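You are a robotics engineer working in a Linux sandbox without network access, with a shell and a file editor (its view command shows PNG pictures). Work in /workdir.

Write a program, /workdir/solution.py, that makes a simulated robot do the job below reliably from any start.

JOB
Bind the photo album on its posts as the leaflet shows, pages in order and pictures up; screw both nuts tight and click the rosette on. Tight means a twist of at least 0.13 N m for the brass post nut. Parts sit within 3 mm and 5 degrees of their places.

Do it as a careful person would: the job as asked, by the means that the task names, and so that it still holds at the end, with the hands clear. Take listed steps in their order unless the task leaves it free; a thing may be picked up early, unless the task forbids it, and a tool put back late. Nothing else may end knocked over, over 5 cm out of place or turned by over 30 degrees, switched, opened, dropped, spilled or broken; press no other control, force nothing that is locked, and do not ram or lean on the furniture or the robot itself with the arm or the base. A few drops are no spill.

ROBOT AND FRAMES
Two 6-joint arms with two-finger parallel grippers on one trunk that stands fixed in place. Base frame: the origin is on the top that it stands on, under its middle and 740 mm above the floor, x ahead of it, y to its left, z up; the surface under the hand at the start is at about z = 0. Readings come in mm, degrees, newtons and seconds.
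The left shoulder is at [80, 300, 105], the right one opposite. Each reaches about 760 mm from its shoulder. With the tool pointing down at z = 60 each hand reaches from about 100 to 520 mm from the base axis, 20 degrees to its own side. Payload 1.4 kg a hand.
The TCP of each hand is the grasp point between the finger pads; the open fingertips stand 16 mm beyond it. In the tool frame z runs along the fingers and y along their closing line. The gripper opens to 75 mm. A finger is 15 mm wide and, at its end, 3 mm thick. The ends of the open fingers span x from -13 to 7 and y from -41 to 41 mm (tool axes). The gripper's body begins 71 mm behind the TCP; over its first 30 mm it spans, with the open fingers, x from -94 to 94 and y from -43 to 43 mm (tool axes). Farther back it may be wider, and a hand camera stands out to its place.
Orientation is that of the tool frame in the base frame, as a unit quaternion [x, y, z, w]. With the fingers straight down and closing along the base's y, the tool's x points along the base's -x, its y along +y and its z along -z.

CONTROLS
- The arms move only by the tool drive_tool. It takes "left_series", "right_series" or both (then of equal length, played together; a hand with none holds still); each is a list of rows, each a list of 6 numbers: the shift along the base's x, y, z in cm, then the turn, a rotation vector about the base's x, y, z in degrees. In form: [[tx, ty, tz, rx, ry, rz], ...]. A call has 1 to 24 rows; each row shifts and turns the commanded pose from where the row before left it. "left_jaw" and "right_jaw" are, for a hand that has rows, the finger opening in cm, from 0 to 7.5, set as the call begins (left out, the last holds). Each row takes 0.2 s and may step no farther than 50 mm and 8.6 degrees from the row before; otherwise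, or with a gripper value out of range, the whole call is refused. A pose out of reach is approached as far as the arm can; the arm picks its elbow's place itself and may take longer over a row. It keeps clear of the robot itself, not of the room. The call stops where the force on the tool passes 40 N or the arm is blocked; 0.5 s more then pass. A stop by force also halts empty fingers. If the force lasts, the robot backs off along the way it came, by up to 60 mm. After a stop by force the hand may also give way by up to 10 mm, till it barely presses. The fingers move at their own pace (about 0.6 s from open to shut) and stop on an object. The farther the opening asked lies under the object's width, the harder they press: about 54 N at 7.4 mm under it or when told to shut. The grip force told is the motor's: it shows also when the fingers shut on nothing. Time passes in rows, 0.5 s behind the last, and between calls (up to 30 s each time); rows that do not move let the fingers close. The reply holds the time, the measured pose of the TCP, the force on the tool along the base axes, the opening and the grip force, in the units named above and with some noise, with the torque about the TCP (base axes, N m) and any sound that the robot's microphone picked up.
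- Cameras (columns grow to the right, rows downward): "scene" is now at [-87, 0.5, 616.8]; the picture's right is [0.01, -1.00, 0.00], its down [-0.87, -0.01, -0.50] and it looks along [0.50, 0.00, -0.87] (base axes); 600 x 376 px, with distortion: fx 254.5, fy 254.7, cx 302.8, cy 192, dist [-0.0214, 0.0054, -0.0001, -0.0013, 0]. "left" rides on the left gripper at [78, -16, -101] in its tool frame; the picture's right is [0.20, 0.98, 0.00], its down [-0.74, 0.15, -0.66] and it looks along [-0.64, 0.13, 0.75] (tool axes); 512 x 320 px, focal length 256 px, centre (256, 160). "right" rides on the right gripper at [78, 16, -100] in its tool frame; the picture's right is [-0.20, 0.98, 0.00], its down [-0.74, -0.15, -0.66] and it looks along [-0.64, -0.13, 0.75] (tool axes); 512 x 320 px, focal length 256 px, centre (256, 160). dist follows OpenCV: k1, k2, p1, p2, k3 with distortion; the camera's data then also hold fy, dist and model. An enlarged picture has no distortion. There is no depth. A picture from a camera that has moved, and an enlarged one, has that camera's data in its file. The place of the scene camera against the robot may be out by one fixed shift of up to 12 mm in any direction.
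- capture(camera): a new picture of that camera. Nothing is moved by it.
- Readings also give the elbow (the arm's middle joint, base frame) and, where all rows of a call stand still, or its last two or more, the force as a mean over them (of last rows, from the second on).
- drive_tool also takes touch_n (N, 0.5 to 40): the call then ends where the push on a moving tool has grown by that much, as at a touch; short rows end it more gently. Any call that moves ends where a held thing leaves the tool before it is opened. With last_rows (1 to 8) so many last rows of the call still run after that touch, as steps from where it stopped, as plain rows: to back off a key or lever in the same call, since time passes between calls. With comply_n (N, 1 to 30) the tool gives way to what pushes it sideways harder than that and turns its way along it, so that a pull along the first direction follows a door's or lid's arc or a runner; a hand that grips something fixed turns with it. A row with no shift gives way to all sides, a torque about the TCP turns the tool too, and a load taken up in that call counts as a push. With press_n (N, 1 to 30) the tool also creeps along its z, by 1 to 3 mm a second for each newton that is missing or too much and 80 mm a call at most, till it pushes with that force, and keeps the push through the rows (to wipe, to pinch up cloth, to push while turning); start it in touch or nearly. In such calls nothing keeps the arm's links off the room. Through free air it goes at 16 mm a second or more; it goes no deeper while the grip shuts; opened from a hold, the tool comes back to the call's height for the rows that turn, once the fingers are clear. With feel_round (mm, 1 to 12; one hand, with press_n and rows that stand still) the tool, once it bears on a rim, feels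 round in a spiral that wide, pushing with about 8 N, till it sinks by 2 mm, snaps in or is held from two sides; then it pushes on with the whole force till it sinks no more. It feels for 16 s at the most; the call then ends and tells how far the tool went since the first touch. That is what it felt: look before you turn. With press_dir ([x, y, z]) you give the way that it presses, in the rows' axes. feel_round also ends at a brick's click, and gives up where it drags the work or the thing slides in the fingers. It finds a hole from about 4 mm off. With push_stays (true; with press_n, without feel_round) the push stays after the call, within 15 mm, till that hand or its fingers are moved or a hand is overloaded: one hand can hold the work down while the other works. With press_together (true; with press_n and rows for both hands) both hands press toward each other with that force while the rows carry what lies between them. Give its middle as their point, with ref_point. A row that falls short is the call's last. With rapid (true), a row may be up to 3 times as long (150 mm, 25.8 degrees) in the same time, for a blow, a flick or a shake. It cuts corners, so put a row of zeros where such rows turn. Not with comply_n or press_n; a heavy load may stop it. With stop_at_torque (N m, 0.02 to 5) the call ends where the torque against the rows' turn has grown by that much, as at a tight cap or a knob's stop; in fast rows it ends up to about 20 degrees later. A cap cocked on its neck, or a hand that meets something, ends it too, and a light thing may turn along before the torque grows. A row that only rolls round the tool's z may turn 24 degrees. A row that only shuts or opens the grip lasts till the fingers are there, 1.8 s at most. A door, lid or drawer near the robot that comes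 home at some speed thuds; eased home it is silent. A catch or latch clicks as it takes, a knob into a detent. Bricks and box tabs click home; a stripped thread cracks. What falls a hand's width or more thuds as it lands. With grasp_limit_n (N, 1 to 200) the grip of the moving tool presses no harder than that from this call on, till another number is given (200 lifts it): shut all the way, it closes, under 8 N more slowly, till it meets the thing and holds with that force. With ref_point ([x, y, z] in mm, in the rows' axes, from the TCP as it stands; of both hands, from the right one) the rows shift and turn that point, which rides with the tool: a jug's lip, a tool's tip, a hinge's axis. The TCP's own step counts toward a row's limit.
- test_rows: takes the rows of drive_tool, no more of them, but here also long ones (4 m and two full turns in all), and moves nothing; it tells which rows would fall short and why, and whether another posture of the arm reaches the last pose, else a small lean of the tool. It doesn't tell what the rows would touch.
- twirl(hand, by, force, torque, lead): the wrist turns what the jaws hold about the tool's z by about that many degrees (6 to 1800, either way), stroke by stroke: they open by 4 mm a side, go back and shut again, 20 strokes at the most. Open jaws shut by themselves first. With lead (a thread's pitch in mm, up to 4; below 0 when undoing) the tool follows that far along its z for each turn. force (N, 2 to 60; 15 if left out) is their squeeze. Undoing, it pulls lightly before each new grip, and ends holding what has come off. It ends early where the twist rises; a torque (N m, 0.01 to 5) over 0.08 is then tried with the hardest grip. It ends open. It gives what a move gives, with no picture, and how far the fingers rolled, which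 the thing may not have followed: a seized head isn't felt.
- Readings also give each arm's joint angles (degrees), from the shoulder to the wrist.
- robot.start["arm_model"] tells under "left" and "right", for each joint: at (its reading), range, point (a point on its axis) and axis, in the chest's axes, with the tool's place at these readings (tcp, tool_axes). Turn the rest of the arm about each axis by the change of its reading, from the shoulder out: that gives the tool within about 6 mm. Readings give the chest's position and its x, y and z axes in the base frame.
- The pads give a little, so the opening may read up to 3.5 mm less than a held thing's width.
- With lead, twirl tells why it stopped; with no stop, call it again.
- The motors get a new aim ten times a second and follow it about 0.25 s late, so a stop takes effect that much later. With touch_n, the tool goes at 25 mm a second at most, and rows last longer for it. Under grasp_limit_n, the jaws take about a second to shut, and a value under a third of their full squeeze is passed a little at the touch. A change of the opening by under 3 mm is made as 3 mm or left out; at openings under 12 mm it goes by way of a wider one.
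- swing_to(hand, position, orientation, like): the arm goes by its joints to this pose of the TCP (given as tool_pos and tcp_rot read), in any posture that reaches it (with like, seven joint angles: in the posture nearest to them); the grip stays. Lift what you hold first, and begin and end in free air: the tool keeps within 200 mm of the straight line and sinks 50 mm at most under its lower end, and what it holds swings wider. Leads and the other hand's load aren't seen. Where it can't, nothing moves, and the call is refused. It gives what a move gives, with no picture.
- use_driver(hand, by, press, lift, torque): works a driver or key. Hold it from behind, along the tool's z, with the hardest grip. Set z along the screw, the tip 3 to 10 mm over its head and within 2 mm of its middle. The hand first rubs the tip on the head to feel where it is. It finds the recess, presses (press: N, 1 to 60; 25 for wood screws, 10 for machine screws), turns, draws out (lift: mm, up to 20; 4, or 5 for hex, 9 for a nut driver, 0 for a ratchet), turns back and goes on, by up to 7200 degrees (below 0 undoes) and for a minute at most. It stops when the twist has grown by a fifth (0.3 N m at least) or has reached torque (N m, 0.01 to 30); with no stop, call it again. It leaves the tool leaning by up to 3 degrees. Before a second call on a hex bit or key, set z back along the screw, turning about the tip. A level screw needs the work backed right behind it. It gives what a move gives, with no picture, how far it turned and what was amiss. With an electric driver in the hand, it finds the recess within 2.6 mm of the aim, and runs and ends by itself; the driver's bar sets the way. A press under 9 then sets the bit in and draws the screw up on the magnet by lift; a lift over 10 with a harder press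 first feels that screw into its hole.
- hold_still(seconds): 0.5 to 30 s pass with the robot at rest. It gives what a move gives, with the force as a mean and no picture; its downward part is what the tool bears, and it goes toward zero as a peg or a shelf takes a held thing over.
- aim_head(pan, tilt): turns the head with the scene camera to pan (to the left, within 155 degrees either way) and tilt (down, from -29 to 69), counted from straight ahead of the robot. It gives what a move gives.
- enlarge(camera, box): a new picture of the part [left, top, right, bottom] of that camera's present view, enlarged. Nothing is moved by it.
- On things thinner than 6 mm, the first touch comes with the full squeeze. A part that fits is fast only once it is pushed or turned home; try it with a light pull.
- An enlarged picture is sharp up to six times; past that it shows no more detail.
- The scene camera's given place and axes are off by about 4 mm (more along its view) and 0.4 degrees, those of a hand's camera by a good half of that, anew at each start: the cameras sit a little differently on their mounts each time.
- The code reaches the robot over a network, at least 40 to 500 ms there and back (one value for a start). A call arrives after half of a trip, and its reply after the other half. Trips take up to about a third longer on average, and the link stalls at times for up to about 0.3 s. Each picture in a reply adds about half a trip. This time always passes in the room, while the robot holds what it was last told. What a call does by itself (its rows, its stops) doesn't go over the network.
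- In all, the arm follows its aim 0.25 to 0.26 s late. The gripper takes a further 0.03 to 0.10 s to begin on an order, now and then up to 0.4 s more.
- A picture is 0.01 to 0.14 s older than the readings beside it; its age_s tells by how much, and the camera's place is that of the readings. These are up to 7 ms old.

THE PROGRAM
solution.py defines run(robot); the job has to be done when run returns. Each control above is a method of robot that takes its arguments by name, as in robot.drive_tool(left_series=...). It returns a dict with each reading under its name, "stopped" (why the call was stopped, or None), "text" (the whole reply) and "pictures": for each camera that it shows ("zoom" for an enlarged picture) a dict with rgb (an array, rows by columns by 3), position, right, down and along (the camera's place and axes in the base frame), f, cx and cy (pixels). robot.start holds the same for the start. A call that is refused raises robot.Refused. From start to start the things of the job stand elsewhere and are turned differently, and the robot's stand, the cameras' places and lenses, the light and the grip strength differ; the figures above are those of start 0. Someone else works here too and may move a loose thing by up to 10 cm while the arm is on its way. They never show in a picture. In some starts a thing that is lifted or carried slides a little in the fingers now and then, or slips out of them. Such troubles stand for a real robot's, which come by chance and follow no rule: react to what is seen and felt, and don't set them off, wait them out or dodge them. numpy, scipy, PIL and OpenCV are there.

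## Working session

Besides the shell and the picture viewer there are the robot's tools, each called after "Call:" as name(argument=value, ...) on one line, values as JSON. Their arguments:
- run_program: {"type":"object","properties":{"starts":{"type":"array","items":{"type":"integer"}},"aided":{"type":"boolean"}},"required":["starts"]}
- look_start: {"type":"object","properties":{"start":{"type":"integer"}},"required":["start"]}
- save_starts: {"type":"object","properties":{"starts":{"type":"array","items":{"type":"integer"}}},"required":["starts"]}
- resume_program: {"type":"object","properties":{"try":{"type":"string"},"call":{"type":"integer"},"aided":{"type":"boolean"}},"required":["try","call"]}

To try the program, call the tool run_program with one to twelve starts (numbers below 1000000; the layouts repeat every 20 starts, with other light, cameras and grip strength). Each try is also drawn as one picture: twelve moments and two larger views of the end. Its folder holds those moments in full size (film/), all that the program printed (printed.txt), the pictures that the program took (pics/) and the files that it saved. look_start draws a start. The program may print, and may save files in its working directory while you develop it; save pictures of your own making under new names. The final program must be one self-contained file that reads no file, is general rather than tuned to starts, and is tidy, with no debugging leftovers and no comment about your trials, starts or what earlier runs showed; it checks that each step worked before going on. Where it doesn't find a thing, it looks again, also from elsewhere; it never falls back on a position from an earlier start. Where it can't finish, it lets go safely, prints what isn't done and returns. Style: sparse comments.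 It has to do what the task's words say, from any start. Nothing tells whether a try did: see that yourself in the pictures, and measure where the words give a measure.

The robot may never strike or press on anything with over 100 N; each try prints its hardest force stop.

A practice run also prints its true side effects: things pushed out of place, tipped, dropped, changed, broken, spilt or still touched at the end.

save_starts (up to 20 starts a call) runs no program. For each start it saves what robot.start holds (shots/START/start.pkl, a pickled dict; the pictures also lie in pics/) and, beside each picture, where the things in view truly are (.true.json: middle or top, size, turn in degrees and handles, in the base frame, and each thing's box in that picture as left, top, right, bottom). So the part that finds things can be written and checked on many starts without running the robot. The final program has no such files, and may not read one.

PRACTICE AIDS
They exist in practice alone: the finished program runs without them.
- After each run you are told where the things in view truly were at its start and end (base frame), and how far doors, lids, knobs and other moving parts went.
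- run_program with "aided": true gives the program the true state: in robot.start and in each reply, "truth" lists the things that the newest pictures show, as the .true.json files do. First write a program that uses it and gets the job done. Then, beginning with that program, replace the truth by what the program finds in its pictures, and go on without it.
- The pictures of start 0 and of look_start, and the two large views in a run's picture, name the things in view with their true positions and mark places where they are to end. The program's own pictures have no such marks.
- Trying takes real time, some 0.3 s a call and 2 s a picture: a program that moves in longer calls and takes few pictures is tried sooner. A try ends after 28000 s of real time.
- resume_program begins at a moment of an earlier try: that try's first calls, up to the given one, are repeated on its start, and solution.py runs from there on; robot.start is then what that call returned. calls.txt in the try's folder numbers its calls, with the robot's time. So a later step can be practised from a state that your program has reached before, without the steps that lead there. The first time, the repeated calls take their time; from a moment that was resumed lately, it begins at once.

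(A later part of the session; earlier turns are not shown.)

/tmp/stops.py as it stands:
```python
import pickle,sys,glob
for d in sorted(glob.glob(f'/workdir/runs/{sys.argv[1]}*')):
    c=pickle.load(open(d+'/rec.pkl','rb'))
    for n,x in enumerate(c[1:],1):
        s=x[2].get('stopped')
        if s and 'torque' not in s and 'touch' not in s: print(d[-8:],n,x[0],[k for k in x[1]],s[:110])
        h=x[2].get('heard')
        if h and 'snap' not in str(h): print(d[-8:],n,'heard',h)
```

```bash
cd /workdir; for r in runs/056_*; do echo "${r:9}: $(grep -hE '^Trouble|^While' $r/log.txt | sort | uniq -c) plans $(grep -cE '\] plan .*(array|None 7 True|None 0 True)' $r/log.txt) tamps $(grep -c '\] tamp' $r/log.txt) caught $(grep -c CAUGHT $r/log.txt) firm $(grep -E '\] wind 0.(28|18)' $r/log.txt | sed -E 's/.*wind (0\.[0-9]+) (stopped)?.*/\1\2/; s/stopped/+/' | tr '\n' ' ')"; done; python3 /tmp/stops.py 056
```

```text
start120:       1 Trouble with the second nut: the nut part slipped out of the fingers. plans 6 tamps 0 caught 16 firm 0.28 0.28+ 0.28+ 0.28 0.28+ 0.28+ 
start121:  plans 4 tamps 0 caught 17 firm 0.28 0.28+ 0.28+ 0.28 0.28+ 0.28+ 
start122:  plans 3 tamps 0 caught 6 firm 0.28 0.28+ 0.28+ 0.28 0.28+ 0.28+ 
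start124:  plans 5 tamps 0 caught 8 firm 0.28 0.28+ 0.28+ 0.28 0.28+ 0.28+ 
start125:  plans 3 tamps 0 caught 11 firm 0.28 0.28+ 0.28+ 0.28 0.28+ 0.28+ 
start127:  plans 3 tamps 0 caught 7 firm 0.28 0.28+ 0.28+ 0.28 0.28+ 0.28+ 
start130:  plans 5 tamps 1 caught 4 firm 0.28 0.28+ 0.28+ 0.28 0.28+ 0.28+ 
start131:  plans 4 tamps 0 caught 7 firm 0.28 0.28+ 0.28+ 0.28 0.28+ 0.28+ 
start132:  plans 4 tamps 0 caught 10 firm 0.28 0.28+ 0.28+ 0.28 0.28+ 0.28+ 
start134:  plans 6 tamps 0 caught 10 firm 0.28 0.28+ 0.28+ 0.28 0.28+ 0.28+ 
start137:  plans 5 tamps 0 caught 12 firm 0.28 0.28+ 0.28+ 0.28 0.28+ 0.28+ 
start138:       2 Trouble with the rosette: the rosette part slipped out of the fingers. plans 11 tamps 0 caught 4 firm 0.28 0.28+ 0.28+ 0.28 0.28+ 0.28+ 
start120 818 drive_tool ['left_series'] stopped in row 18 (left hand): the held thing left the tool; the commanded pose is now the measured one
start134 657 drive_tool ['left_series', 'touch_n'] stopped in row 4 (left hand): the force on the tool changed by as much as was asked; the commanded pose now li
start134 690 drive_tool ['left_series', 'touch_n'] stopped in row 6 (left hand): the force on the tool changed by as much as was asked; the commanded pose now li
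start138 937 drive_tool ['left_series'] stopped in row 7 (left hand): the held thing left the tool; the commanded pose is now the measured one
start138 1064 drive_tool ['left_series'] stopped in row 13 (left hand): the held thing left the tool; the commanded pose is now the measured one
start138 1064 heard thud
```

View /workdir/runs/056_start134/film.png

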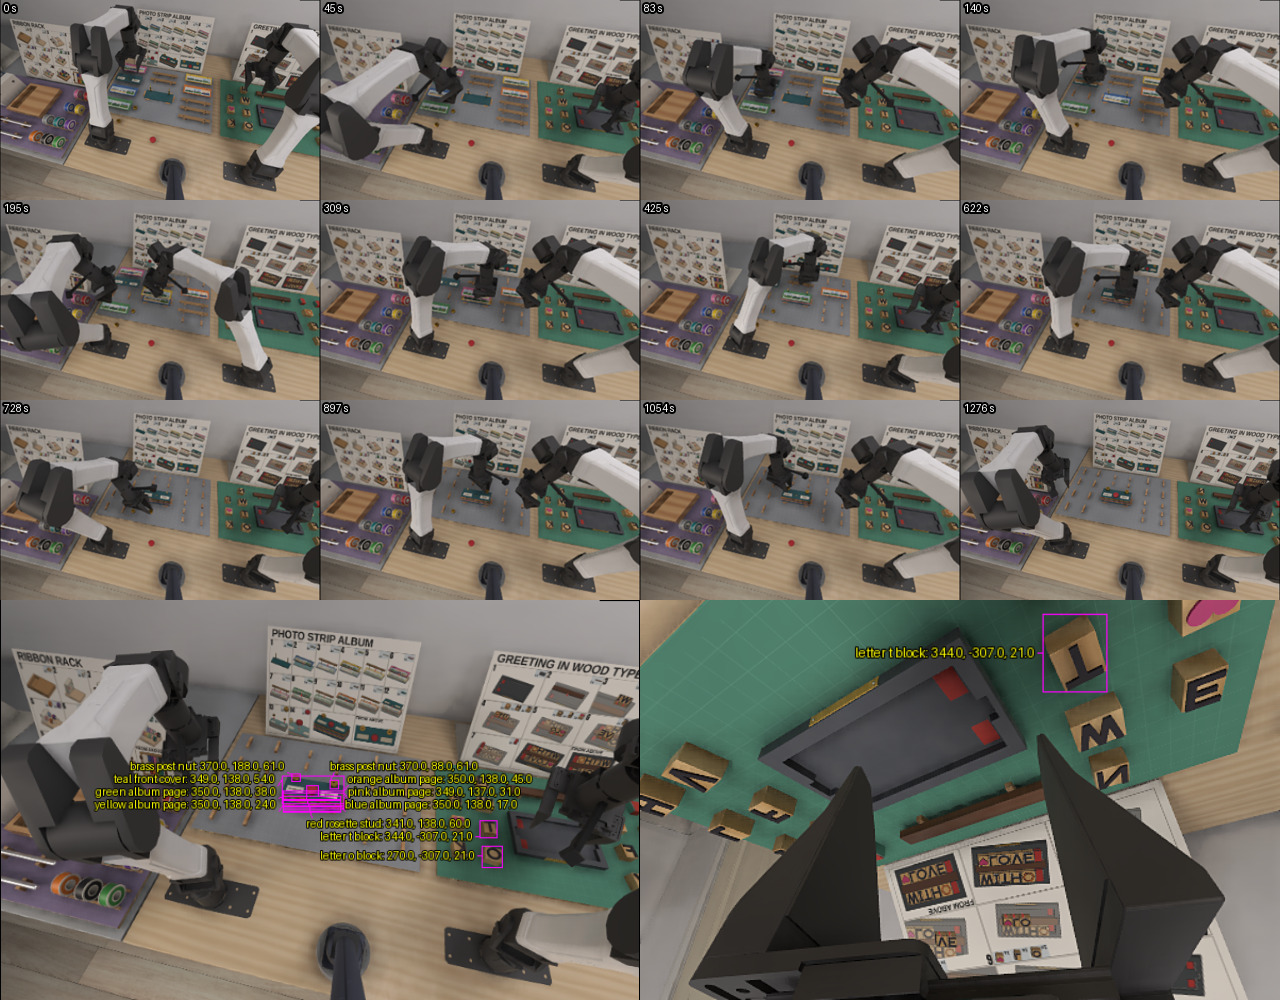

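```bash
cd /workdir; df -h . | tail -1; wc -l src/*.py; for r in runs/056_*; do echo "$r: $(grep -hE '^Trouble|^While' $r/log.txt | sort | uniq -c)"; done; grep -nE "plan|holds|gripped|at grip|Trouble|While" runs/056_start138/log.txt | tail -40 | cut -c1-220
```

```text
/dev/vda        252G   40G   43G  49% /
   102 src/1_geom.py
   474 src/2_vision.py
   377 src/3_arm.py
   201 src/4_job.py
   286 src/5_flat.py
   241 src/6_round.py
   276 src/7_fit.py
     6 src/9_run.py
   132 src/dev.py
  2095 total
runs/056_start120:       1 Trouble with the second nut: the nut part slipped out of the fingers.
runs/056_start121: 
runs/056_start122: 
runs/056_start124: 
runs/056_start125: 
runs/056_start127: 
runs/056_start130: 
runs/056_start131: 
runs/056_start132: 
runs/056_start134: 
runs/056_start137: 
runs/056_start138:       2 Trouble with the rosette: the rosette part slipped out of the fingers.
430:[505 544s 684r] at grip [ 0.54 -0.7   0.01  0.11 -0.24 -0.07] [-0.1  0.4  0.9]
431:[506 546s 686r] gripped cover 55.1 [-2.1  0.4 -0.1]
454:[542 584s 740r] plan nut [166.54 -11.03   9.5 ] [-0.  0.  1.] left (np.int64(180), 0, 0) 0 None 7 True
461:[548 595s 748r] at grip [ 0.21 -0.49  0.17 -0.07 -0.05 -0.08] [0.5 0.9 1.7]
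462:[549 596s 750r] gripped nut 19.8 [-1.1 -0.3  0.7]
463:[552 599s 753r] holds 19.8 [-0.89  0.42 11.1 ] [ 0.78 -0.46 -0.66 -0.23 -1.57 -0.07] (43, 0.52)
521:[664 793s 1165r] plan nut [160.07 267.47   9.5 ] [0. 0. 1.] left (np.int64(15), 0, 0) 0 None 7 True
528:[670 803s 1171r] at grip [-0.06 -0.13  0.04 -0.17 -0.3  -0.38] [-0.1  0.7  0.6]
529:[671 804s 1172r] gripped nut 19.4 [ 0.2  0.6 -0.5]
530:[674 807s 1176r] holds 19.4 [-0.24  0.49  9.83] [-1.48  0.19  0.07  0.43  0.04 -0.01] (47, 0.62)
589:[920 1037s 1571r] plan rosette [131.86 379.58   6.  ] [-0.  0.  1.] left (-6.58, 12, -10) 2.79 10 7 (array([270.58,  89.14,  34.29]), 240.0)
596:[927 1051s 1577r] at grip [-1.11 -0.66  1.47  0.15  0.58  0.19] [ 6.2 -0.3 19.7]
597:[932 1057s 1580r] gripped rosette 27.0 [0.2 1.9 0. ]
598:[935 1060s 1583r] holds 27.0 [-2.65  1.53 21.12] [-0.55  0.75 -1.81 -0.28  0.08  0.34] (33, 0.55)
600:Trouble with the rosette: the rosette part slipped out of the fingers.
614:    raise Trouble(f'the {lost.kind} part slipped out of the fingers')
615:<run_path>.Trouble: the rosette part slipped out of the fingers
621:[1052 1093s 1637r] plan rosette [131.   389.59   6.  ] [-0. -0. -1.] left (2.43, 0, -10) 4.8 0 7 (array([270.54, 240.48,  34.55]), 270.0)
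628:[1058 1123s 1643r] at grip [ 0.17  0.07  0.93  0.02 -0.1   0.13] [0.1 0.8 1.6]
629:[1059 1125s 1644r] gripped rosette 27.7 [-1.4 -1.4 -0.6]
630:[1062 1128s 1646r] holds 27.7 [-1.22  0.57 15.78] [-0.51  1.15  0.38  0.2  -0.67 -0.49] (47, 0.98)
632:Trouble with the rosette: the rosette part slipped out of the fingers.
646:    raise Trouble(f'the {lost.kind} part slipped out of the fingers')
647:<run_path>.Trouble: the rosette part slipped out of the fingers
653:[1072 1140s 1659r] plan rosette [281.93 294.52  15.  ] [ 0.  0. -1.] left (107.43, 30, 0) 0.43 -52 7 (array([264.44, 278.51,  30.33]), 60.0)
660:[1081 1156s 1672r] at grip [ 0.89 -1.51  1.61 -1.08 -0.29  0.22] [-3.4  2.   9.6]
661:[1083 1159s 1679r] gripped rosette 27.0 [1.7 1.6 6.5]
662:[1086 1162s 1683r] holds 27.0 [-6.11  0.61 13.98] [-0.68  0.15 -0.45  0.14  0.09 -0.76] (42, 0.93)
669:[1100 1180s 1700r] plan rosette [278.68 291.39  15.  ] [-0.  0.  1.] left (-0.57, 0, 0) 0 None 7 True
673:[1104 1185s 1703r] plan rosette [272.43 287.31  24.22] [-0.54 -0.84  0.  ] left (-122.99, 30, 0) 0 -50 7 (array([270.58,  99.29,  23.79]), 270.0)
680:[1111 1196s 1712r] plan rosette [274.2  289.62  22.82] [0.54 0.84 0.  ] left (57.01, 30, 0) 0 -50 7 (array([270.58,  99.29,  23.79]), 270.0)
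684:[1116 1204s 1718r] plan rosette [272.57 287.59  18.48] [-0.5  -0.87 -0.  ] left (-120.0, 30, 0) 0 -50 7 (array([270.58,  99.29,  23.79]), 270.0)
688:[1121 1213s 1724r] plan rosette [274.34 289.37  24.75] [0.5  0.87 0.  ] left (60.0, 30, 0) 0 -50 7 (array([270.58,  99.29,  23.79]), 270.0)
695:[1128 1229s 1733r] at grip [-0.18 -0.18 -0.76  0.    0.02  0.04] [2.2 1.6 2.9]
696:[1129 1231s 1737r] gripped rosette 26.2 [2.5 0.8 0.2]
697:[1132 1234s 1740r] holds 26.2 [-1.01  0.8  11.  ] [-2.18 -1.3   0.74 -2.42  1.03 -1.34] (25, 0.68)
704:[1146 1255s 1761r] plan rosette [271.67  94.26  15.  ] [-0. -0.  1.] left (404.43, 0, 0) 0 None 7 True
711:[1154 1267s 1767r] at grip [ 0.08  0.47 -0.77  0.04 -0.04  0.03] [ 2.4 -1.2  0.4]
712:[1155 1269s 1770r] gripped rosette 27.0 [-0.5 -0.5  0.4]
713:[1158 1272s 1772r] holds 27.0 [-1.51  0.25 12.31] [-0.1   0.21  0.31 -0.1  -0.33  0.04] (39, 0.91)
```

```bash
cd /workdir; cat src/6_round.py
```

```text
GRIP_TILTS, DROP_TILTS = (0, -12, 12, -22, 22, -30, 30, -40, -48), np.arange(-56, 41, 2)


class Handler(Stacker):
    """Finds the nuts and the rosette, and regrips them on the mat till they sit upright in the fingers."""

    def ground(self, point, radius):
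        """How high the ground stands on three rings round a point, the innermost first."""
        rings = point + lathe([(4, 0), (0.65 * radius, 0), (radius, 0)], n=12)
        return self.heights(*self.rounds)[tuple(self.cells(rings).T)].reshape(3, 12)

    def leans(self, kind, point):
        """The angles that a round part can rest at: any at the mat's edge or next to something, else only a few."""
        if np.ptp(self.ground(point, 14)) > 1:
            return range(20, 170, 14)
        return (48, 90) if kind == 'nut' else (90,)

    def lies_free(self, thing):
        """Whether a round part lies on the mat or the table with nothing under its rim that could tip it."""
        ground = self.ground(middle(thing), RADIUS[thing.kind])
        return ground.max() < min(ground[0].min(), MAT) + 1

    def screen(self, view, point=None):
        """Hides the album and the flat parts in a view; with a point, only those that may stand before it."""
        for thing in self.loose + self.stack + self.fitted:
            if point is None or (np.linalg.norm(thing.p - view.camera.p) < np.linalg.norm(point - view.camera.p)
                                 and thing.points()[:, 2].max() > point[2] - 3):
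                view.hide(thing.points(), 1)
        return view

    def note_rounds(self, view, kinds, closer, z=14.0):
        """Adds the round parts that show in a view at about that height; `closer` gives an enlarged view of a point."""
        corners = carry(self.board, block((-340, 200), (-300, 300), (0,)))
        for kind in kinds:
            for point in spot_round(view, kind, *list(zip(corners.min(0), corners.max(0)))[:2], z):
                x, y, _ = carry(inv(self.board), point)
                new = all(np.linalg.norm((middle(t) - point)[:2]) > 16 for t in self.rounds + self.fitted)
                if x < BOARD[0][1] and abs(y) < 300 and new:
                    near = self.screen(closer(point + block(*[(-32, 32)] * 3)), point)
                    thing = read_round(kind, [near], point, self.leans(kind, point))
                    if thing is not None:
                        thing.views = [near]
                        self.rounds.append(self.grounded(thing, near))

    def grounded(self, thing, view):
        """Slides a part along the line of sight till it rests on the album, the mat or the table."""
        floor = MAT if self.inside_mat(middle(thing)) > (-5 if lean(thing.T) % 180 < 5 else 8) else TABLE
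        if self.stack and middle(thing)[2] > 40:
            floor = MAT + self.seat_height()
        ray = middle(thing) - view.camera.p
        low = carry(thing.T, lathe([(RADIUS[thing.kind], 0)]))[:, 2].min() if thing.kind == 'rosette' else np.inf
        thing.T = shift(*ray * (floor - min(low, thing.points()[:, 2].min())) / ray[2]) @ thing.T
        return thing

    def lacking(self):
        have = [t.kind for t in self.rounds + self.fitted]
        return [kind for kind, count in (('nut', 2), ('rosette', 1)) if have.count(kind) < count]

    def scan(self):
        """Looks for the missing round parts with the scene camera."""
        for xs, ys in ((a, b) for a in ((-340, -60), (-100, 210)) for b in ((-300, 20), (-20, 300))):
            if self.lacking():
                view = self.screen(self.head.look(carry(self.board, block(xs, ys, (14,)))))
                self.note_rounds(view, self.lacking(), self.head.look)
        if self.stack and self.lacking():
            self.note_rounds(self.head.look(around(self.stack[-1], 25)), self.lacking(), self.head.look, MAT + self.seat_height() + 8)

    def search(self, kind):
        """A round part of that kind: a known one, else one found with the arms folded away or by a hand's camera."""
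        def known():
            return next((t for t in self.rounds if t.kind == kind), None)

        for degrees in (20, 80):
            if known() is None:
                for arm in self.arms:
                    arm.park(degrees)
                self.scan()
        for arm in sorted(self.arms, key=lambda a: a.span(self.posts.p)):
            poses = [shift(*arm.pivots[0, :2], 150) @ spin(z=arm.sign * a) @ shift(x=230) @ pointing(arm.sign * roll)
                     for a, roll in ((10, 105), (40, -105), (100, -105), (-30, -105))]
            poses += [arm.within_reach(self.board @ shift(x, arm.sign * y, 140) @ pointing(-arm.sign * 45, 0)) for x, y in ((30, 0), (40, 160))]
            for T in poses:
                if known() is None and arm.room(arm.solve(T)) > 1:
                    self.other(arm).park()
                    arm.travel(T, 75)
                    self.note_rounds(self.screen(arm.look()), [kind], arm.look)
        if known() is None:
            raise Trouble(f'no {kind} is to be seen')
        return known()

    def grip_pose(self, thing, yaw, tilt, roll):
        """The tool pose that has the finger pads on a round part's rim, the tips just off the floor."""
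        R, w, centre = spin(z=yaw) @ spin(x=roll) @ pointing(0, tilt), min(1, abs(tilt) / 45), middle(thing)
        corner = min(carry(R, TIP), key=lambda c: c[2])
        anchor = carry(R, (-1.5, 0, FINGERTIP)) * (1 - w) + corner * w
        height = max(centre[2] - 6 - w, thing.points()[:, 2].min() + (2.5 if thing.kind == 'nut' else 0.5))
        return shift(*(centre - anchor)[:2], height - corner[2]) @ R

    def righting(self, held):
        """For a part given in the tool's frame: how many grips remain at best, and the tilt to set it down at for that."""
        ups = np.array([pointing(0, t)[2, :3] for t in DROP_TILTS])
        angle = np.degrees(np.arccos(np.clip(ups @ held.T[:3, 2], -1, 1)))
        free = (ups @ np.vstack(FLANKS).T).min(1) > (ups @ np.vstack([held.points(), TIP]).T).min(1) + 6
        on_edge = np.abs(angle - 90) < (18 if held.kind == 'nut' else 10)
        left = np.select([~free, angle < 24, on_edge, angle > 172], [9, 1 + angle / 40, 2 + np.abs(angle - 90) / 40, 3], 9)
        return min(zip(left + np.abs(DROP_TILTS) / 400, DROP_TILTS))

    def set_down_pose(self, thing, arm, T, tilt, upright, user):
        """Where on the bare mat an arm that grips a part at T can set it down at a tilt, and go on from there."""
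        plan, hand, hold = self.heights(thing), skin(2 * RADIUS[thing.kind] + 16), inv(T) @ thing.T
        choices = []
        for spot in carry(self.board, block((-125, -90), (-100, -50, 0, 50, 100), (MAT,))):
            if plan[tuple(self.cells(spot + lathe([(0, 0), (14, 0), (28, 0)], n=12)).T)].max() > MAT + 1:
                continue
            if user.room(user.solve(shift(*spot[:2], 40) @ pointing(user.bearing(spot)))) < 3:
                continue
            for yaw in range(-120, 121, 30):
                poses = []
                for t in (tilt,) if upright else (tilt, -40, 30):
                    held = Thing(thing.kind, pointing(yaw, t) @ hold)
                    low = min(held.points()[:, 2].min() - 2 * (thing.kind == 'rosette'), carry(pointing(yaw, t), TIP)[:, 2].min() - 1.5)
                    poses.append(shift(*(spot - middle(held))[:2], MAT - low) @ pointing(yaw, t))
                if min(self.clearance(plan, P, hand) for P in poses) > 0:
                    room = min(arm.room(arm.solve(Q)) for P in poses for Q in (P, hover(P)))
                    choices.append((min(room, 15) + min(arm.span(spot), 300) / 30 - 99 * (room < 2), poses))
        for score, poses in sorted(choices, key=lambda c: -c[0])[:6]:
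            if score > 0 and arm.allows([hover(poses[0]), poses[0]] + [Q for P in poses[1:] for Q in (hover(P), P)]):
                return poses[0]
        return None

    def ways(self, thing, user):
        """Grips on a round part, best first, as (arm, angles, rise, tilt to set it down at or None, ends upright)."""
        axis, plan, hand = thing.T[:3, 2], self.heights(thing), skin(2 * RADIUS[thing.kind] + 16)
        if abs(axis[2]) < 0.99:
            yaws = np.degrees(np.arctan2(axis[1], axis[0])) + np.array([0, 180])
        else:
            yaws = np.arange(0, 360, 15) if thing.kind == 'nut' else heading(thing.T) + np.arange(15, 360, 30)
        cramped, upright = self.nearer(thing).span(thing.p) < CRAMPED, axis[2] > 0.999 and self.lies_free(thing)
        choices = []
        for yaw, tilt, roll in product(yaws, GRIP_TILTS, (0, -10, 10) if cramped else (0,)):
            T = self.grip_pose(thing, yaw, tilt, roll)
            rise = max(0, 0.5 - self.clearance(plan, T, hand))
            if rise > (7 if thing.kind == 'nut' or axis[2] < 0.99 else 5):
                continue
            left, after = self.righting(Thing(thing.kind, inv(shift(z=rise) @ T) @ thing.T))
            for arm in self.arms:
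                room = arm.room(arm.solve(T))
                room = min(room, arm.room(arm.solve(arm.above(T)))) if room > 1 else room
                final = upright and arm is user and tilt == roll == 0 and rise < (1.5 if thing.kind == 'nut' else 1)
                cost = (0 if final else left) + rise / 8 + max(0, rise - 3) + abs(tilt) / 150 - min(room, 20) / 50
                if room > 1:
                    choices.append((cost, (arm, (yaw, tilt, roll), rise, None if final else after, left < 1.9)))
        return [way for _, way in sorted(choices, key=lambda c: c[0])]

    def plan_round(self, thing, user):
        """The best of those grips that the robot's own body leaves room for, with the pose to set the part down at."""
        ways = self.ways(thing, user)[:300]
        for spare, (arm, angles, rise, after, upright) in product((7, 0), ways):
            T = shift(z=rise) @ self.grip_pose(thing, *angles)
            self.other(arm).park()
            if arm.allows([arm.above(T), shift(z=25) @ T, T, shift(*spare * unit((arm.pivots[0] - thing.p) * [1, 1, 0] - 60 * UP)) @ T]):
                down = None if after is None else self.set_down_pose(thing, arm, T, after, upright, user)
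                DBG.log('plan', thing.kind, middle(thing), thing.T[:3, 2], arm.side, angles, rise, after, spare, down is None or (down[:3, 3], heading(down) + 180))  #dbg
                if after is None or down is not None:
                    return arm, angles, rise, down
        arm = self.nearer(thing)
        self.other(arm).park()
        arm.travel(arm.above(shift(*thing.p) @ pointing(arm.bearing(thing.p) + 90)), 75)
        self.look_again(arm, thing)
        raise Trouble(f'the {thing.kind} cannot be gripped where it lies')

    def look_again(self, arm, thing):
        """Measures a round part with a hand's camera; false if it lies otherwise than thought, or is gone."""
        was, axis = middle(thing), thing.T[:3, 2]
        view = self.screen(arm.look(was + block(*[(-36, 36)] * 3)), was)
        if not view.sees(was + block(*[(-5, 5)] * 3)).any():
            return True
        steep = unit(view.camera.p - was)[2] > 0.5
        spots = spot_round(view, thing.kind, was[0] + np.array([-14, 14]), was[1] + np.array([-14, 14]), was[2]) if steep else []
        spot = min(spots, key=lambda p: np.linalg.norm(p - was), default=was)
        if np.linalg.norm(spot - was) > 12:
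            thing.views = []
        found = read_round(thing.kind, thing.views[-6:] + [view], spot, self.leans(thing.kind, spot))
        if found is None:
            self.rounds.remove(thing)
            return False
        thing.T, thing.views = found.T, thing.views + [view]
        return thing.T[:3, 2] @ axis > 0.98 and np.linalg.norm(middle(thing) - was) < 14

    def holds(self, arm, thing):
        """Checks by the opening and the hand's camera that a round part is in the fingers, and notes where."""
        thing.T = arm.T @ self.hold
        view = arm.look(middle(thing) + block(*[(-30, 30)] * 3))
        fit = Fit([view], [thing], {thing: spread(2, 2)}, (4, 2, 1))
        DBG.log('holds', arm.gap, carry(inv(arm.T), middle(thing)), between(arm.T @ self.hold, thing.T) * DEG, fit.count())  #dbg
        self.hold = inv(arm.T) @ thing.T
        return abs(arm.gap + 1 - 2 * RADIUS[thing.kind]) < 4 and fit.holds(hits=8, share=0.25)

    def fetch(self, kind, user):
        """Ends with a nut or the rosette upright in the fingers of that arm, clear of everything."""
        for _ in range(14):
            thing = self.search(kind)
            arm, angles, rise, down = self.plan_round(thing, user)

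            def grip():
                return shift(z=rise) @ self.grip_pose(thing, *angles)

            arm.travel(arm.above(grip()), 75)
            if angles[1] > -25 and not self.look_again(arm, thing):
                continue
            arm.move(shift(z=24) @ grip(), jaw=2 * RADIUS[kind] + 16, pace=20)
            if not self.look_again(arm, thing):
                arm.rise()
                continue
            arm.move(shift(z=8) @ grip(), pace=8)
            arm.move(grip(), pace=4, within=1.0)
            DBG.log('at grip', between(grip(), arm.T) * DEG, arm.force)  #dbg
            self.rounds.remove(thing)
            if not arm.grip(thing, 2 * RADIUS[kind]):
                arm.jaw(2 * RADIUS[kind] + 16)
                arm.rise()
                continue
            self.hold = inv(arm.T) @ thing.T
            self.hold = shift(y=-carry(self.hold, (0, 0, 9))[1]) @ self.hold
            arm.slide(np.r_[0, 0, 20, 0, 0, 0], pace=10)
            arm.move(arm.above(arm.T), pace=20)
            if not self.holds(arm, thing):
                arm.put_back()
                continue
            if down is None:
                return thing
            arm.travel(hover(down))
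            self.locate(arm, arm.look())
            arm.set_down(down)
            thing.T = down @ self.hold
            arm.park()
            self.note_rounds(self.screen(self.head.look(middle(thing) + block((-70, 70), (-70, 70), (0,)))), [kind], self.head.look)
            self.rounds.sort(key=lambda t: np.linalg.norm(t.p - thing.p))
        raise Trouble(f'the {kind} was not got into the fingers')
```

```bash
cd /workdir; cat src/3_arm.py
```

```text
JOINTS = [0, 1, 3, 4, 5, 6]
HAND_SEAT = np.array([4.2, 0, -1.2])
APEX = np.array([[2.0, -39.3, 17.0], [2.0, 39.3, 17.0]])
CAMERA = np.vstack([block((55, 100), (-42, 42), (-85, -135)), block((-10,), (-20, 20), (-110, -150))])
FLANKS = block((-96, -60), (-43, 43), (-51, -101)), np.vstack([block((55,), (-42, 42), (-85, -135)), block((98,), (-42, 42), (-106, -135))])
TIP = block((-7, 3.5), (0,), (16.5,))
TUCKED = np.radians([0, -15, 112, 66, 90, 0])
HOVER, CRAMPED = 98.0, 145.0


def hover(T):
    return shift(z=HOVER - T[2, 3]) @ T


def fingertips(gap):
    return np.vstack([TIP + (0, y, 0) for y in (-gap / 2, gap / 2)])


def gripper(gap):
    """Convex pieces of a hand, in its tool frame."""
    pieces = []
    for side in (-1, 1):
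        h = gap / 2
        knee = np.vstack([block((-30, 5), (h,), (-10,)), block((-28, 3), (h + 9,), (-10,))])
        tip = block((-7, 4), (h, h + 3), (17,))
        root = np.vstack([block((-60, 8), (h,), (-62,)), block((-60,), (h,), (-37,)), block((-60, 3), (h + 29,), (-62, -48))])
        pieces += [np.vstack([knee, tip]) * [1, side, 1], np.vstack([knee, root]) * [1, side, 1]]
    return pieces + [block((-80, 12), (-50, 50), (-56, -95)), block((-80, -9), (-36, 36), (-95, -190))]


@lru_cache
def skin(gap):
    """Points all over a hand with its camera."""
    t = np.linspace(0, 1, 9)[:, None, None, None]
    pieces = gripper(gap) + list(FLANKS)
    return np.unique(np.vstack([(piece[:, None] * t + piece * (1 - t)).reshape(-1, 3) for piece in pieces]).round(1), axis=0)


class Arm:
    """One arm, with a model of how its true pose differs from its readings, learnt from its camera.

    The error terms are: joint offsets (6), sag under gravity (6), the place of the arm's foot (6),
    the camera's seat on the hand (6) and the hand's seat on the wrist (3).
    """

    def __init__(self, robot, side):
        self.robot, self.side, self.sign = robot, side, 1 if side == 'left' else -1
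        model, chest = robot.start['arm_model'][side], np.array(robot.start['chest position'])
        self.zero, self.limits = np.radians(model['at'])[JOINTS], np.radians(model['range'])[JOINTS]
        self.pivots, self.axes = np.array(model['point'])[JOINTS] + chest, unit(np.array(model['axis'])[JOINTS])
        self.home = pose(model['tcp'] + chest, Rotation.from_matrix(np.array(model['tool_axes']).T).as_matrix())
        self.errors = np.r_[np.zeros(18), -HAND_SEAT, np.zeros(3), HAND_SEAT]
        self.doubt = np.diag(np.r_[np.radians([2.5] * 6 + [0, 0.1, 0.1, 0.4, 0.8, 0]), [6, 6, 3], np.radians([0.3] * 3),
                                   [2.8, 2.2, 2.8], np.radians([0.25] * 3), [1.5] * 3] ** 2)
        self.take(robot.start)
        picture = robot.start['pictures'][side]
        self.mount = inv(self.reading) @ picture_pose(picture)
        self.lens = picture['f'], np.array([picture['cx'], picture['cy']]), np.array(picture['rgb'].shape[1::-1])
        self.cast, self.fix, self.origin, self.views = np.zeros(2), np.eye(4), np.zeros(3), 0
        self.load = self.source = None

    def take(self, reply):
        side = self.side
        self.reading = pose(reply[side + '_tool_pos'], Rotation.from_quat(reply[side + '_tcp_rot']).as_matrix())
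        self.q = np.radians(reply[side + '_joint angles'])[JOINTS]
        self.gap, self.force = reply[side + '_finger_gap'], np.array(reply[side + '_force'])
        self.twist = reply[side + '_torque'][2]
        return reply

    def chain(self, q):
        T, pivots, axes = np.eye(4), np.zeros((6, 3)), np.zeros((6, 3))
        for i in range(6):
            pivots[i], axes[i] = carry(T, self.pivots[i]), T[:3, :3] @ self.axes[i]
            R = turn(self.axes[i] * (q[i] - self.zero[i]))
            T = T @ pose(self.pivots[i] - R @ self.pivots[i], R)
        return T @ self.home, pivots, axes

    def warp(self, q, errors=None):
        """What has to be put before a read pose to give the true one."""
        errors = self.errors if errors is None else errors
        T, pivots, axes = self.chain(q)
        centres = np.vstack([(pivots[1:4] + pivots[2:5]) / 2, pivots[5], (2 * pivots[5] + T[:3, 3]) / 3])
        weights = np.array([0.015, 0.010, 0.0045, 0.004, 0.009])
        torque = np.array([(np.cross(UP, centres - pivots[i]) @ axes[i] * weights)[max(i - 1, 0):].sum() for i in range(6)])
        bent = self.chain(q + errors[:6] + errors[6:12] * (torque - [0, 8.5, 5.8, 0, 0, 0]))[0]
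        foot = shift(*self.pivots[0])
        return nudge(foot, errors[12:18]) @ inv(foot) @ bent @ shift(*errors[24:27]) @ inv(T)

    def seat(self, errors=None):
        return nudge(self.mount, (self.errors if errors is None else errors)[18:24])

    @property
    def T(self):
        return self.fix @ self.warp(self.q) @ self.reading

    def learn(self, residual, noise):
        """Kalman update of the error terms from a function that gives what a measurement misses by."""
        r = residual(self.errors)
        J = np.array([(r - residual(self.errors + 1e-4 * e)) / 1e-4 for e in np.eye(len(self.errors))]).T
        gain = self.doubt @ J.T @ np.linalg.inv(J @ self.doubt @ J.T + noise)
        self.errors = self.errors + gain @ r
        self.doubt = self.doubt - gain @ J @ self.doubt
        self.origin = (self.warp(self.zero) @ self.home - self.home)[:3, 3]

    def learn_camera(self, T, cov):
        DBG.log('cam', self.side, 'miss', between(self.warp(self.q) @ self.reading, T @ inv(self.seat())) * [1, 1, 1, 57.3, 57.3, 57.3], 'sd', np.sqrt(np.diag(cov))[:3])  #dbg
        self.learn(lambda e: between(self.warp(self.q, e) @ self.reading @ self.seat(e), T), cov + spread(0.8, 0.2))
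        self.fix = T @ inv(self.warp(self.q) @ self.reading @ self.seat())
        self.views += 1

    def learn_fingers(self, views):
        """Finds the open fingertips, which stay put while the background changes, and so the camera's seat."""
        f, centre, _ = self.lens
        light = cv2.resize(np.mean([v.rgb.mean(2) for v in views], 0), None, fx=4, fy=4, interpolation=cv2.INTER_CUBIC)

        def expected(errors):
            q = carry(inv(self.seat(errors)), APEX)
            return q[:, :2] / q[:, 2:] * f + centre

        tips = []
        for u, v in (expected(self.errors) * 4).astype(int):
            patch = light[v - 64:v + 80, u - 64:u + 64]
            dark, bright = np.percentile(patch[-30:], 8), np.median(patch[:30])
            count, labels = cv2.connectedComponents((patch < 0.55 * dark + 0.45 * bright).astype(np.uint8))
            rows, columns = np.nonzero(labels == 1 + np.bincount(labels[-1], minlength=count + 1)[1:].argmax())
            if bright < 1.3 * dark or len(rows) < 500 or rows.min() < 4:
                return False
            tips.append([(u - 63.5 + columns[rows < rows.min() + 10].mean()) / 4, (v - 64 + rows.min()) / 4])
        miss = np.array(tips) - expected(self.errors)
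        DBG.log('fingers', self.side, miss.ravel())  #dbg
        if (np.abs(miss[0] - miss[1]) > (12, 4)).any():
            return False
        self.learn(lambda e: (tips - expected(e)).ravel(), np.eye(4) * 0.5 ** 2)
        return True

    def joints(self, T, q):
        """The joint angles near q that give a pose by the arm's plain geometry, or None."""
        for _ in range(30):
            at, pivots, axes = self.chain(q)
            miss = between(at, T) * [1, 1, 1, 200, 200, 200]
            if np.abs(miss).max() < 0.01:
                return q
            J = np.vstack([np.cross(axes, at[:3, 3] - pivots).T, 200 * axes.T])
            d = np.linalg.solve(J.T @ J + 20 * np.eye(6), J.T @ miss)
            q = np.clip(q + d * min(1, 0.5 / np.abs(d).max()), self.limits[:, 0] - 0.3, self.limits[:, 1] + 0.3)
        return None

    def solve(self, T, seed=None):
        """Joint readings that put the tool truly at T, or None."""
        q = np.radians([self.bearing(T[:3, 3]) * self.axes[0, 2], 15, 100, 60, 90, 0]) if seed is None else seed
        for _ in range(2):
            q = None if q is None else self.joints(inv(self.warp(q)) @ T, q)
        return q

    def bearing(self, point):
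        x, y, _ = point - self.pivots[0]
        return np.degrees(np.arctan2(y, x))

    def span(self, point):
        return np.linalg.norm((point - self.pivots[0])[:2])

    def room(self, q):
        """Degrees left to a stretched elbow or a joint limit: of the readings, or the hard one just beyond it."""
        def margin(q, beyond):
            if q is None:
                return -90.0
            return np.degrees(min(np.r_[q - self.limits[:, 0], self.limits[:, 1] - q].min() + beyond, (q[2] - 0.3) / 2))

        room = margin(q, 0)
        if room < 0:
            return room
        return min(room, margin(self.joints(shift(*-self.origin) @ self.warp(q) @ self.chain(q)[0], q), 0.035))

    def within_reach(self, T):
        """The pose, drawn in toward the arm's foot as far as that is needed."""
        inward = unit((self.pivots[0] - T[:3, 3]) * [1, 1, 0])
        for mm in range(0, 100, 8):
            if self.room(self.solve(shift(*inward * mm) @ T)) > 2.5:
                return shift(*inward * mm) @ T
        return T

    def above(self, T):
        """A pose to hover at over another: within reach, and clear of the arm's own foot."""
        away = unit((T[:3, 3] - self.pivots[0]) * [1, 1, 0])
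        return self.within_reach(shift(*away * max(0, CRAMPED - self.span(T[:3, 3]))) @ hover(T))

    def rows(self, poses):
        steps = [between(a, b) for a, b in zip([self.reading] + poses[:-1], poses)]
        return [[float(v) for v in np.r_[d[:3] / 10, np.degrees(d[3:])]] for d in steps]

    def drive(self, rows, jaw=None, **options):
        if jaw is not None:
            options[self.side + '_jaw'] = float(np.clip(jaw, 0, 75)) / 10
            self.load = None
        for i in range(0, len(rows), 24):
            reply = self.take(self.robot.drive_tool(**{self.side + '_series': rows[i:i + 24]}, **options))
            DBG.reply(self, reply)  #dbg
            if self.load and self.gap < 6:
                lost, self.load = self.load, None
                raise Trouble(f'the {lost.kind} part slipped out of the fingers')
            if reply['stopped'] or 'out of reach' in reply['text']:
                break
        return reply

    def reach(self, readings, jaw=None, **options):
        """Drives through read poses. If something holds the hand up, the command is taken back to where it got."""
        reply = self.drive(self.rows(readings), jaw, **options)
        mm, degrees = apart(self.reading, readings[-1])
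        if mm > 7 or degrees > 2.5: DBG.log('short', self.side, mm, degrees, self.force)  #dbg
        if (mm > 16 or degrees > 5) and not reply['stopped'] and 'out of reach' not in reply['text']:
            self.slide(between(readings[-1], self.reading))
            raise Trouble(f'the {self.side} hand is held up')
        return reply

    def rest(self):
        return self.take(self.robot.hold_still(seconds=0.5))

    def jaw(self, opening, **options):
        return self.drive([[0.0] * 6] * 2, opening, **options)

    def grip(self, thing, width):
        """Eases the tips off what they press on, shuts the fingers and tells by their opening whether they have the part."""
        for _ in range(4):
            if self.force[2] > 9:
                self.slide(np.r_[0, 0, 1.5, 0, 0, 0])
        self.jaw(0, grasp_limit_n=40)
        DBG.log('gripped', thing.kind, self.gap, self.force)  #dbg
        if abs(self.gap + 1 - width) < 4:
            self.load, self.source = thing, self.T
        return self.load is thing

    def release(self):
        self.jaw(self.gap + 16)

    def rise(self):
        if self.T[2, 3] < HOVER - 5:
            self.move(self.above(self.T))

    def set_down(self, T):
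        """Lowers what the fingers hold to a tool pose, or till it touches, and leaves it there."""
        self.move(shift(z=14) @ T, pace=20)
        self.move(shift(z=6) @ T, pace=4)
        self.slide(np.r_[0, 0, T[2, 3] - 1.5 - self.T[2, 3], 0, 0, 0], pace=2, touch_n=10)
        DBG.log('set down', between(T, self.T) * DEG, self.force)  #dbg
        self.release()
        self.rest()
        self.rise()

    def put_back(self):
        self.travel(self.above(self.source))
        self.set_down(shift(z=1) @ self.source)

    def follow(self, way, jaw=None, **options):
        """Moves the command through a series of shifts and turns (base axes), each counted from where it stands."""
        back = self.warp(self.q)[:3, :3].T
        steps = np.diff(np.vstack([way, way[-1], way[-1]]), axis=0, prepend=0)
        return self.drive(np.c_[steps[:, :3] @ back.T / 10, np.degrees(steps[:, 3:] @ back.T)].tolist(), jaw, **options)

    def slide(self, d, pace=15.0, jaw=None, **options):
        n = int(max(1, np.ceil(np.linalg.norm(d[:3]) / pace), np.ceil(np.degrees(np.linalg.norm(d[3:])) / 6)))
        return self.follow(np.outer(np.arange(1, n + 1) / n, d), jaw, **options)

    def sway(self, d, width, phase):
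        """Like `slide`, but the last millimetres down are slow and the hand swings through its line to all sides."""
        t = np.arange(1, 23) / 22
        quick, angle = np.minimum(1, 5 * t), 1.5 * np.pi * t + phase
        swing = width * np.sin(11 * np.pi * t)
        return self.follow(np.outer(quick, d) + np.c_[swing * np.cos(angle), swing * np.sin(angle), 6.5 * (quick - t), np.zeros((22, 3))])

    def move(self, T, pace=15.0, jaw=None, within=None, **options):
        """Takes the tool straight to a true pose; with `within`, corrects till it rests that near."""
        for _ in range(1 if within is None else 4):
            goal = inv(self.fix) @ T
            q = self.solve(goal, self.q)
            if q is None:
                raise Trouble('a pose is out of reach')
            d = between(self.reading, inv(self.warp(q)) @ goal)
            n = int(max(1, np.ceil(np.linalg.norm(d[:3]) / pace), np.ceil(np.degrees(np.linalg.norm(d[3:])) / 6)))
            reply = self.reach([nudge(self.reading, d * min(1, (i + 1) / n)) for i in range(n + 1)], jaw, **options)
            mm, degrees = apart(self.T, T)
            if reply['stopped'] or within is None or (mm < within and degrees < within) or self.force[2] > 12:
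                break
        return reply

    def trace(self, poses, jaw=None, catch_up=True, **options):
        """Takes the tool through true poses; without `catch_up` only by their steps, as suits a hand that is held."""
        q, readings = self.q, []
        for T in poses:
            q = self.solve(inv(self.fix) @ T, q)
            if q is None:
                raise Trouble('a pose is out of reach')
            readings.append(inv(self.warp(q)) @ inv(self.fix) @ T)
        rows = np.array(self.rows(readings))
        return self.drive((rows[1:] + catch_up * rows[0] / len(rows[1:])).tolist(), jaw, **options)

    def path(self, q):
        qs = [self.q + (q - self.q) * t for t in np.linspace(0, 1, 200)]
        poses = [self.chain(k)[0] for k in qs]
        cost = np.cumsum([0] + [max(mm / 38, degrees / 7) for mm, degrees in map(apart, poses[:-1], poses[1:])])
        n = int(np.ceil(cost[-1])) + 1
        marks = np.r_[0.5, np.ones(n - 2), 0.5].cumsum() / (n - 1) if n > 2 else np.arange(1, n + 1) / n
        low = min(poses[0][2, 3], poses[-1][2, 3])
        poses = [self.chain(self.q + (q - self.q) * t)[0] for t in np.interp(marks * cost[-1], cost, np.linspace(0, 1, 200))]
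        return [shift(z=max(0, low - T[2, 3])) @ T for T in poses]

    def allows(self, poses):
        """Asks the robot whether the tool gets to the first pose and on through the others without meeting it."""
        qs = [self.solve(T) for T in poses]
        if any(q is None for q in qs):
            return False
        way = self.path(qs[0])
        way = way[::-1][::len(way) // 12 + 1][::-1] + [self.chain(q)[0] for q in qs[1:]]
        try:
            return 'fall short' not in self.robot.test_rows(**{self.side + '_series': self.rows(way)})['text']
        except self.robot.Refused:
            return False

    def sweep(self, q, jaw=None):
        """Takes the joints evenly to these readings."""
        self.fix = np.eye(4)
        for _ in range(3):
            reply = self.reach(self.path(q), jaw)
            if reply['stopped']:
                raise Trouble(f'the {self.side} arm was stopped on its way: {reply["stopped"]}')
            if apart(self.reading, self.chain(q)[0])[0] < 15 and np.abs(self.q - q).max() < 0.1:
                return
        raise Trouble(f'the {self.side} arm does not get where it should')

    def travel(self, T, jaw=None):
        q = self.solve(T)
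        if self.room(q) < 0:
            raise Trouble('a pose is out of reach')
        if (self.outward() > 40 and self.outward(q) < 30) or (self.load and not self.allows([T])):
            self.park(20)
        self.sweep(q, jaw)

    def outward(self, q=None):
        return np.degrees((self.q if q is None else q)[0]) * self.axes[0, 2] * self.sign

    def park(self, degrees=20):
        """Folds the arm over its foot, turned outward."""
        q = TUCKED.copy()
        q[0] = np.radians(degrees) * self.axes[0, 2] * self.sign
        if np.abs(self.q - q).max() < 0.05:
            return
        if np.abs(self.q - q)[1:3].max() > 0.3 and degrees > self.outward() + 25:
            self.sweep(np.r_[self.q[0] + (q[0] - self.q[0]) * 0.2, q[1:]])
        self.sweep(q)

    def look(self, points=None, most=4.0):
        """A view from this hand's camera, enlarged on the points if there are any."""
        if points is None:
            picture = self.robot.capture(camera=self.side)['pictures'][self.side]
        else:
            box = frame(self.T @ self.seat(), *self.lens, points, most)
            picture = self.robot.enlarge(camera=self.side, box=box)['pictures']['zoom']
        self.reading = picture_pose(picture) @ inv(self.mount)
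        view = View(picture, Thing('camera', self.T @ self.seat()), self.cast)
        self.mask(view, 2 if points is None else 4)
        return view

    def mask(self, view, margin=4):
        T = self.T
        foreign = np.linalg.norm(view.camera.p - carry(T, self.mount[:3, 3])) > 40
        for piece in gripper(self.gap) + [CAMERA] * int(foreign):
            view.hide(carry(T, piece), margin)

    def aimed(self, point, azimuth, elevation, distance):
        """The tool pose whose camera looks at a point from that side."""
        seat = self.seat()
        x, _, z = seat[:3, 2]
        tilt = np.degrees(np.arcsin(min(1, np.sin(np.radians(elevation)) / np.hypot(x, z))) - np.arctan2(z, -x))
        axis = (pointing(0, tilt) @ seat)[:3, 2]
        T = pointing(azimuth + 180 - np.degrees(np.arctan2(axis[1], axis[0])), tilt)
        return shift(*(point - carry(T @ seat, (0, 0, distance)))) @ T
```

```bash
cd /workdir; grep -nE "^ *(93[0-9]|106[0-6]) " runs/056_start138/calls.txt | cut -c1-420; echo; sed -n 598,660p runs/056_start138/log.txt | grep -v "^ " | cut -c1-200; cat runs/056_start138/printed.txt | tail -5
```

```text
930:930 1054.5 s drive_tool
931:931 1055.7 s drive_tool
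932:932 1057.3 s drive_tool
933:933 1058.7 s drive_tool
934:934 1060.3 s drive_tool
935:935 1060.4 s enlarge
936:936 1060.6 s test_rows
937:937 1062.7 s drive_tool
938:938 1063.8 s hold_still
939:939 1064.9 s hold_still
1060:1060 1126.6 s drive_tool
1061:1061 1128.2 s drive_tool
1062:1062 1128.3 s enlarge
1063:1063 1130.2 s drive_tool
1064:1064 1133.5 s drive_tool
1065:1065 1134.6 s hold_still
1066:1066 1135.7 s hold_still

[935 1060s 1583r] holds 27.0 [-2.65  1.53 21.12] [-0.55  0.75 -1.81 -0.28  0.08  0.34] (33, 0.55)
[937 1063s 1585r]    reply left stopped in row 7 (left hand): the held thing left the tool; the commanded pose is now the measured one {'stopped in row 7 (left hand)': 'the held thing left the tool; t
Trouble with the rosette: the rosette part slipped out of the fingers.
[937 1063s 1585r] TROUBLE nd, arm)
<run_path>.Trouble: the rosette part slipped out of the fingers

[941 1069s 1588r] SAVED 941
[961 1093s 1606r]    axis [0.5  0.87 0.  ] [312.51 317.35 265.35]
[961 1093s 1606r]    axis [0.5  0.87 0.  ] [329.62 334.37 270.61]
[961 1093s 1606r]    round rosette [132.04 391.77  10.59] [-0. -0. -1.] (92, 0.91) 323.84
[1052 1093s 1637r] plan rosette [131.   389.59   6.  ] [-0. -0. -1.] left (2.43, 0, -10) 4.8 0 7 (array([270.54, 240.48,  34.55]), 270.0)
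[1054 1118s 1639r]    axis [-0.1   0.99  0.  ] [338.48 344.74 227.84]
[1054 1118s 1639r]    axis [-0.1   0.99  0.  ] [332.37 337.74 226.38]
[1054 1118s 1640r]    round rosette [130.52 388.16   7.88] [ 0. -0. -1.] (84, 0.99) 328.04
[1056 1120s 1641r]    axis [-0.93 -0.36  0.  ] [318.71 324.94 225.74]
[1056 1120s 1641r]    axis [-0.91 -0.41  0.  ] [313.61 318.5  224.68]
[1056 1120s 1641r]    round rosette [130.27 387.94   8.44] [ 0.  0. -1.] (62, 1.0) 285.46
[1058 1123s 1643r] at grip [ 0.17  0.07  0.93  0.02 -0.1   0.13] [0.1 0.8 1.6]
[1059 1125s 1644r] gripped rosette 27.7 [-1.4 -1.4 -0.6]
[1062 1128s 1646r] holds 27.7 [-1.22  0.57 15.78] [-0.51  1.15  0.38  0.2  -0.67 -0.49] (47, 0.98)
[1064 1134s 1650r]    reply left stopped in row 13 (left hand): the held thing left the tool; the commanded pose is now the measured one {'heard': 'thud', 'stopped in row 13 (left hand)': 'the held th
Trouble with the rosette: the rosette part slipped out of the fingers.
[1064 1134s 1650r] TROUBLE nd, arm)
<run_path>.Trouble: the rosette part slipped out of the fingers

[1068 1140s 1653r] SAVED 1068
[1070 1140s 1654r]    axis [-0.81 -0.59  0.  ] [318.19 324.58 279.93]
[1070 1140s 1654r]    axis [-0.81 -0.59  0.  ] [318.17 323.85 279.39]
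[1070 1140s 1654r]    round rosette [281.28 294.02  16.08] [ 0.  0. -1.] (50, 0.98) 310.75
[1072 1140s 1659r] plan rosette [281.93 294.52  15.  ] [ 0.  0. -1.] left (107.43, 30, 0) 0.43 -52 7 (array([264.44, 278.51,  30.33]), 60.0)
[1074 1148s 1661r]    axis [-0.84 -0.54  0.  ] [316.94 324.71 219.52]
[1074 1148s 1661r]    axis [-0.84 -0.54  0.  ] [317.2  324.52 219.72]
[1074 1148s 1661r]    round rosette [280.69 292.68  15.05] [ 0.  0. -1.] (61, 1.0) 320.37
[1076 1150s 1663r]    axis [0.95 0.31 0.  ] [316.63 324.58 201.47]
[1076 1150s 1663r]    axis [0.93 0.36 0.  ] [316.59 324.44 201.85]
[1076 1150s 1663r]    round rosette [280.45 291.73  15.71] [-0. -0. -1.] (58, 1.0) 321.75
[1081 1156s 1672r] at grip [ 0.89 -1.51  1.61 -1.08 -0.29  0.22] [-3.4  2.   9.6]
189 1302s 1821r]    slid [0.66 0.1  0.02] (206, 0.92)
[1189 1302s 1821r] depth [-0.2   0.02 -5.82] (48, 0.63) [48, 48, 48, 48] []
The album is bound.
 real 1827s
```

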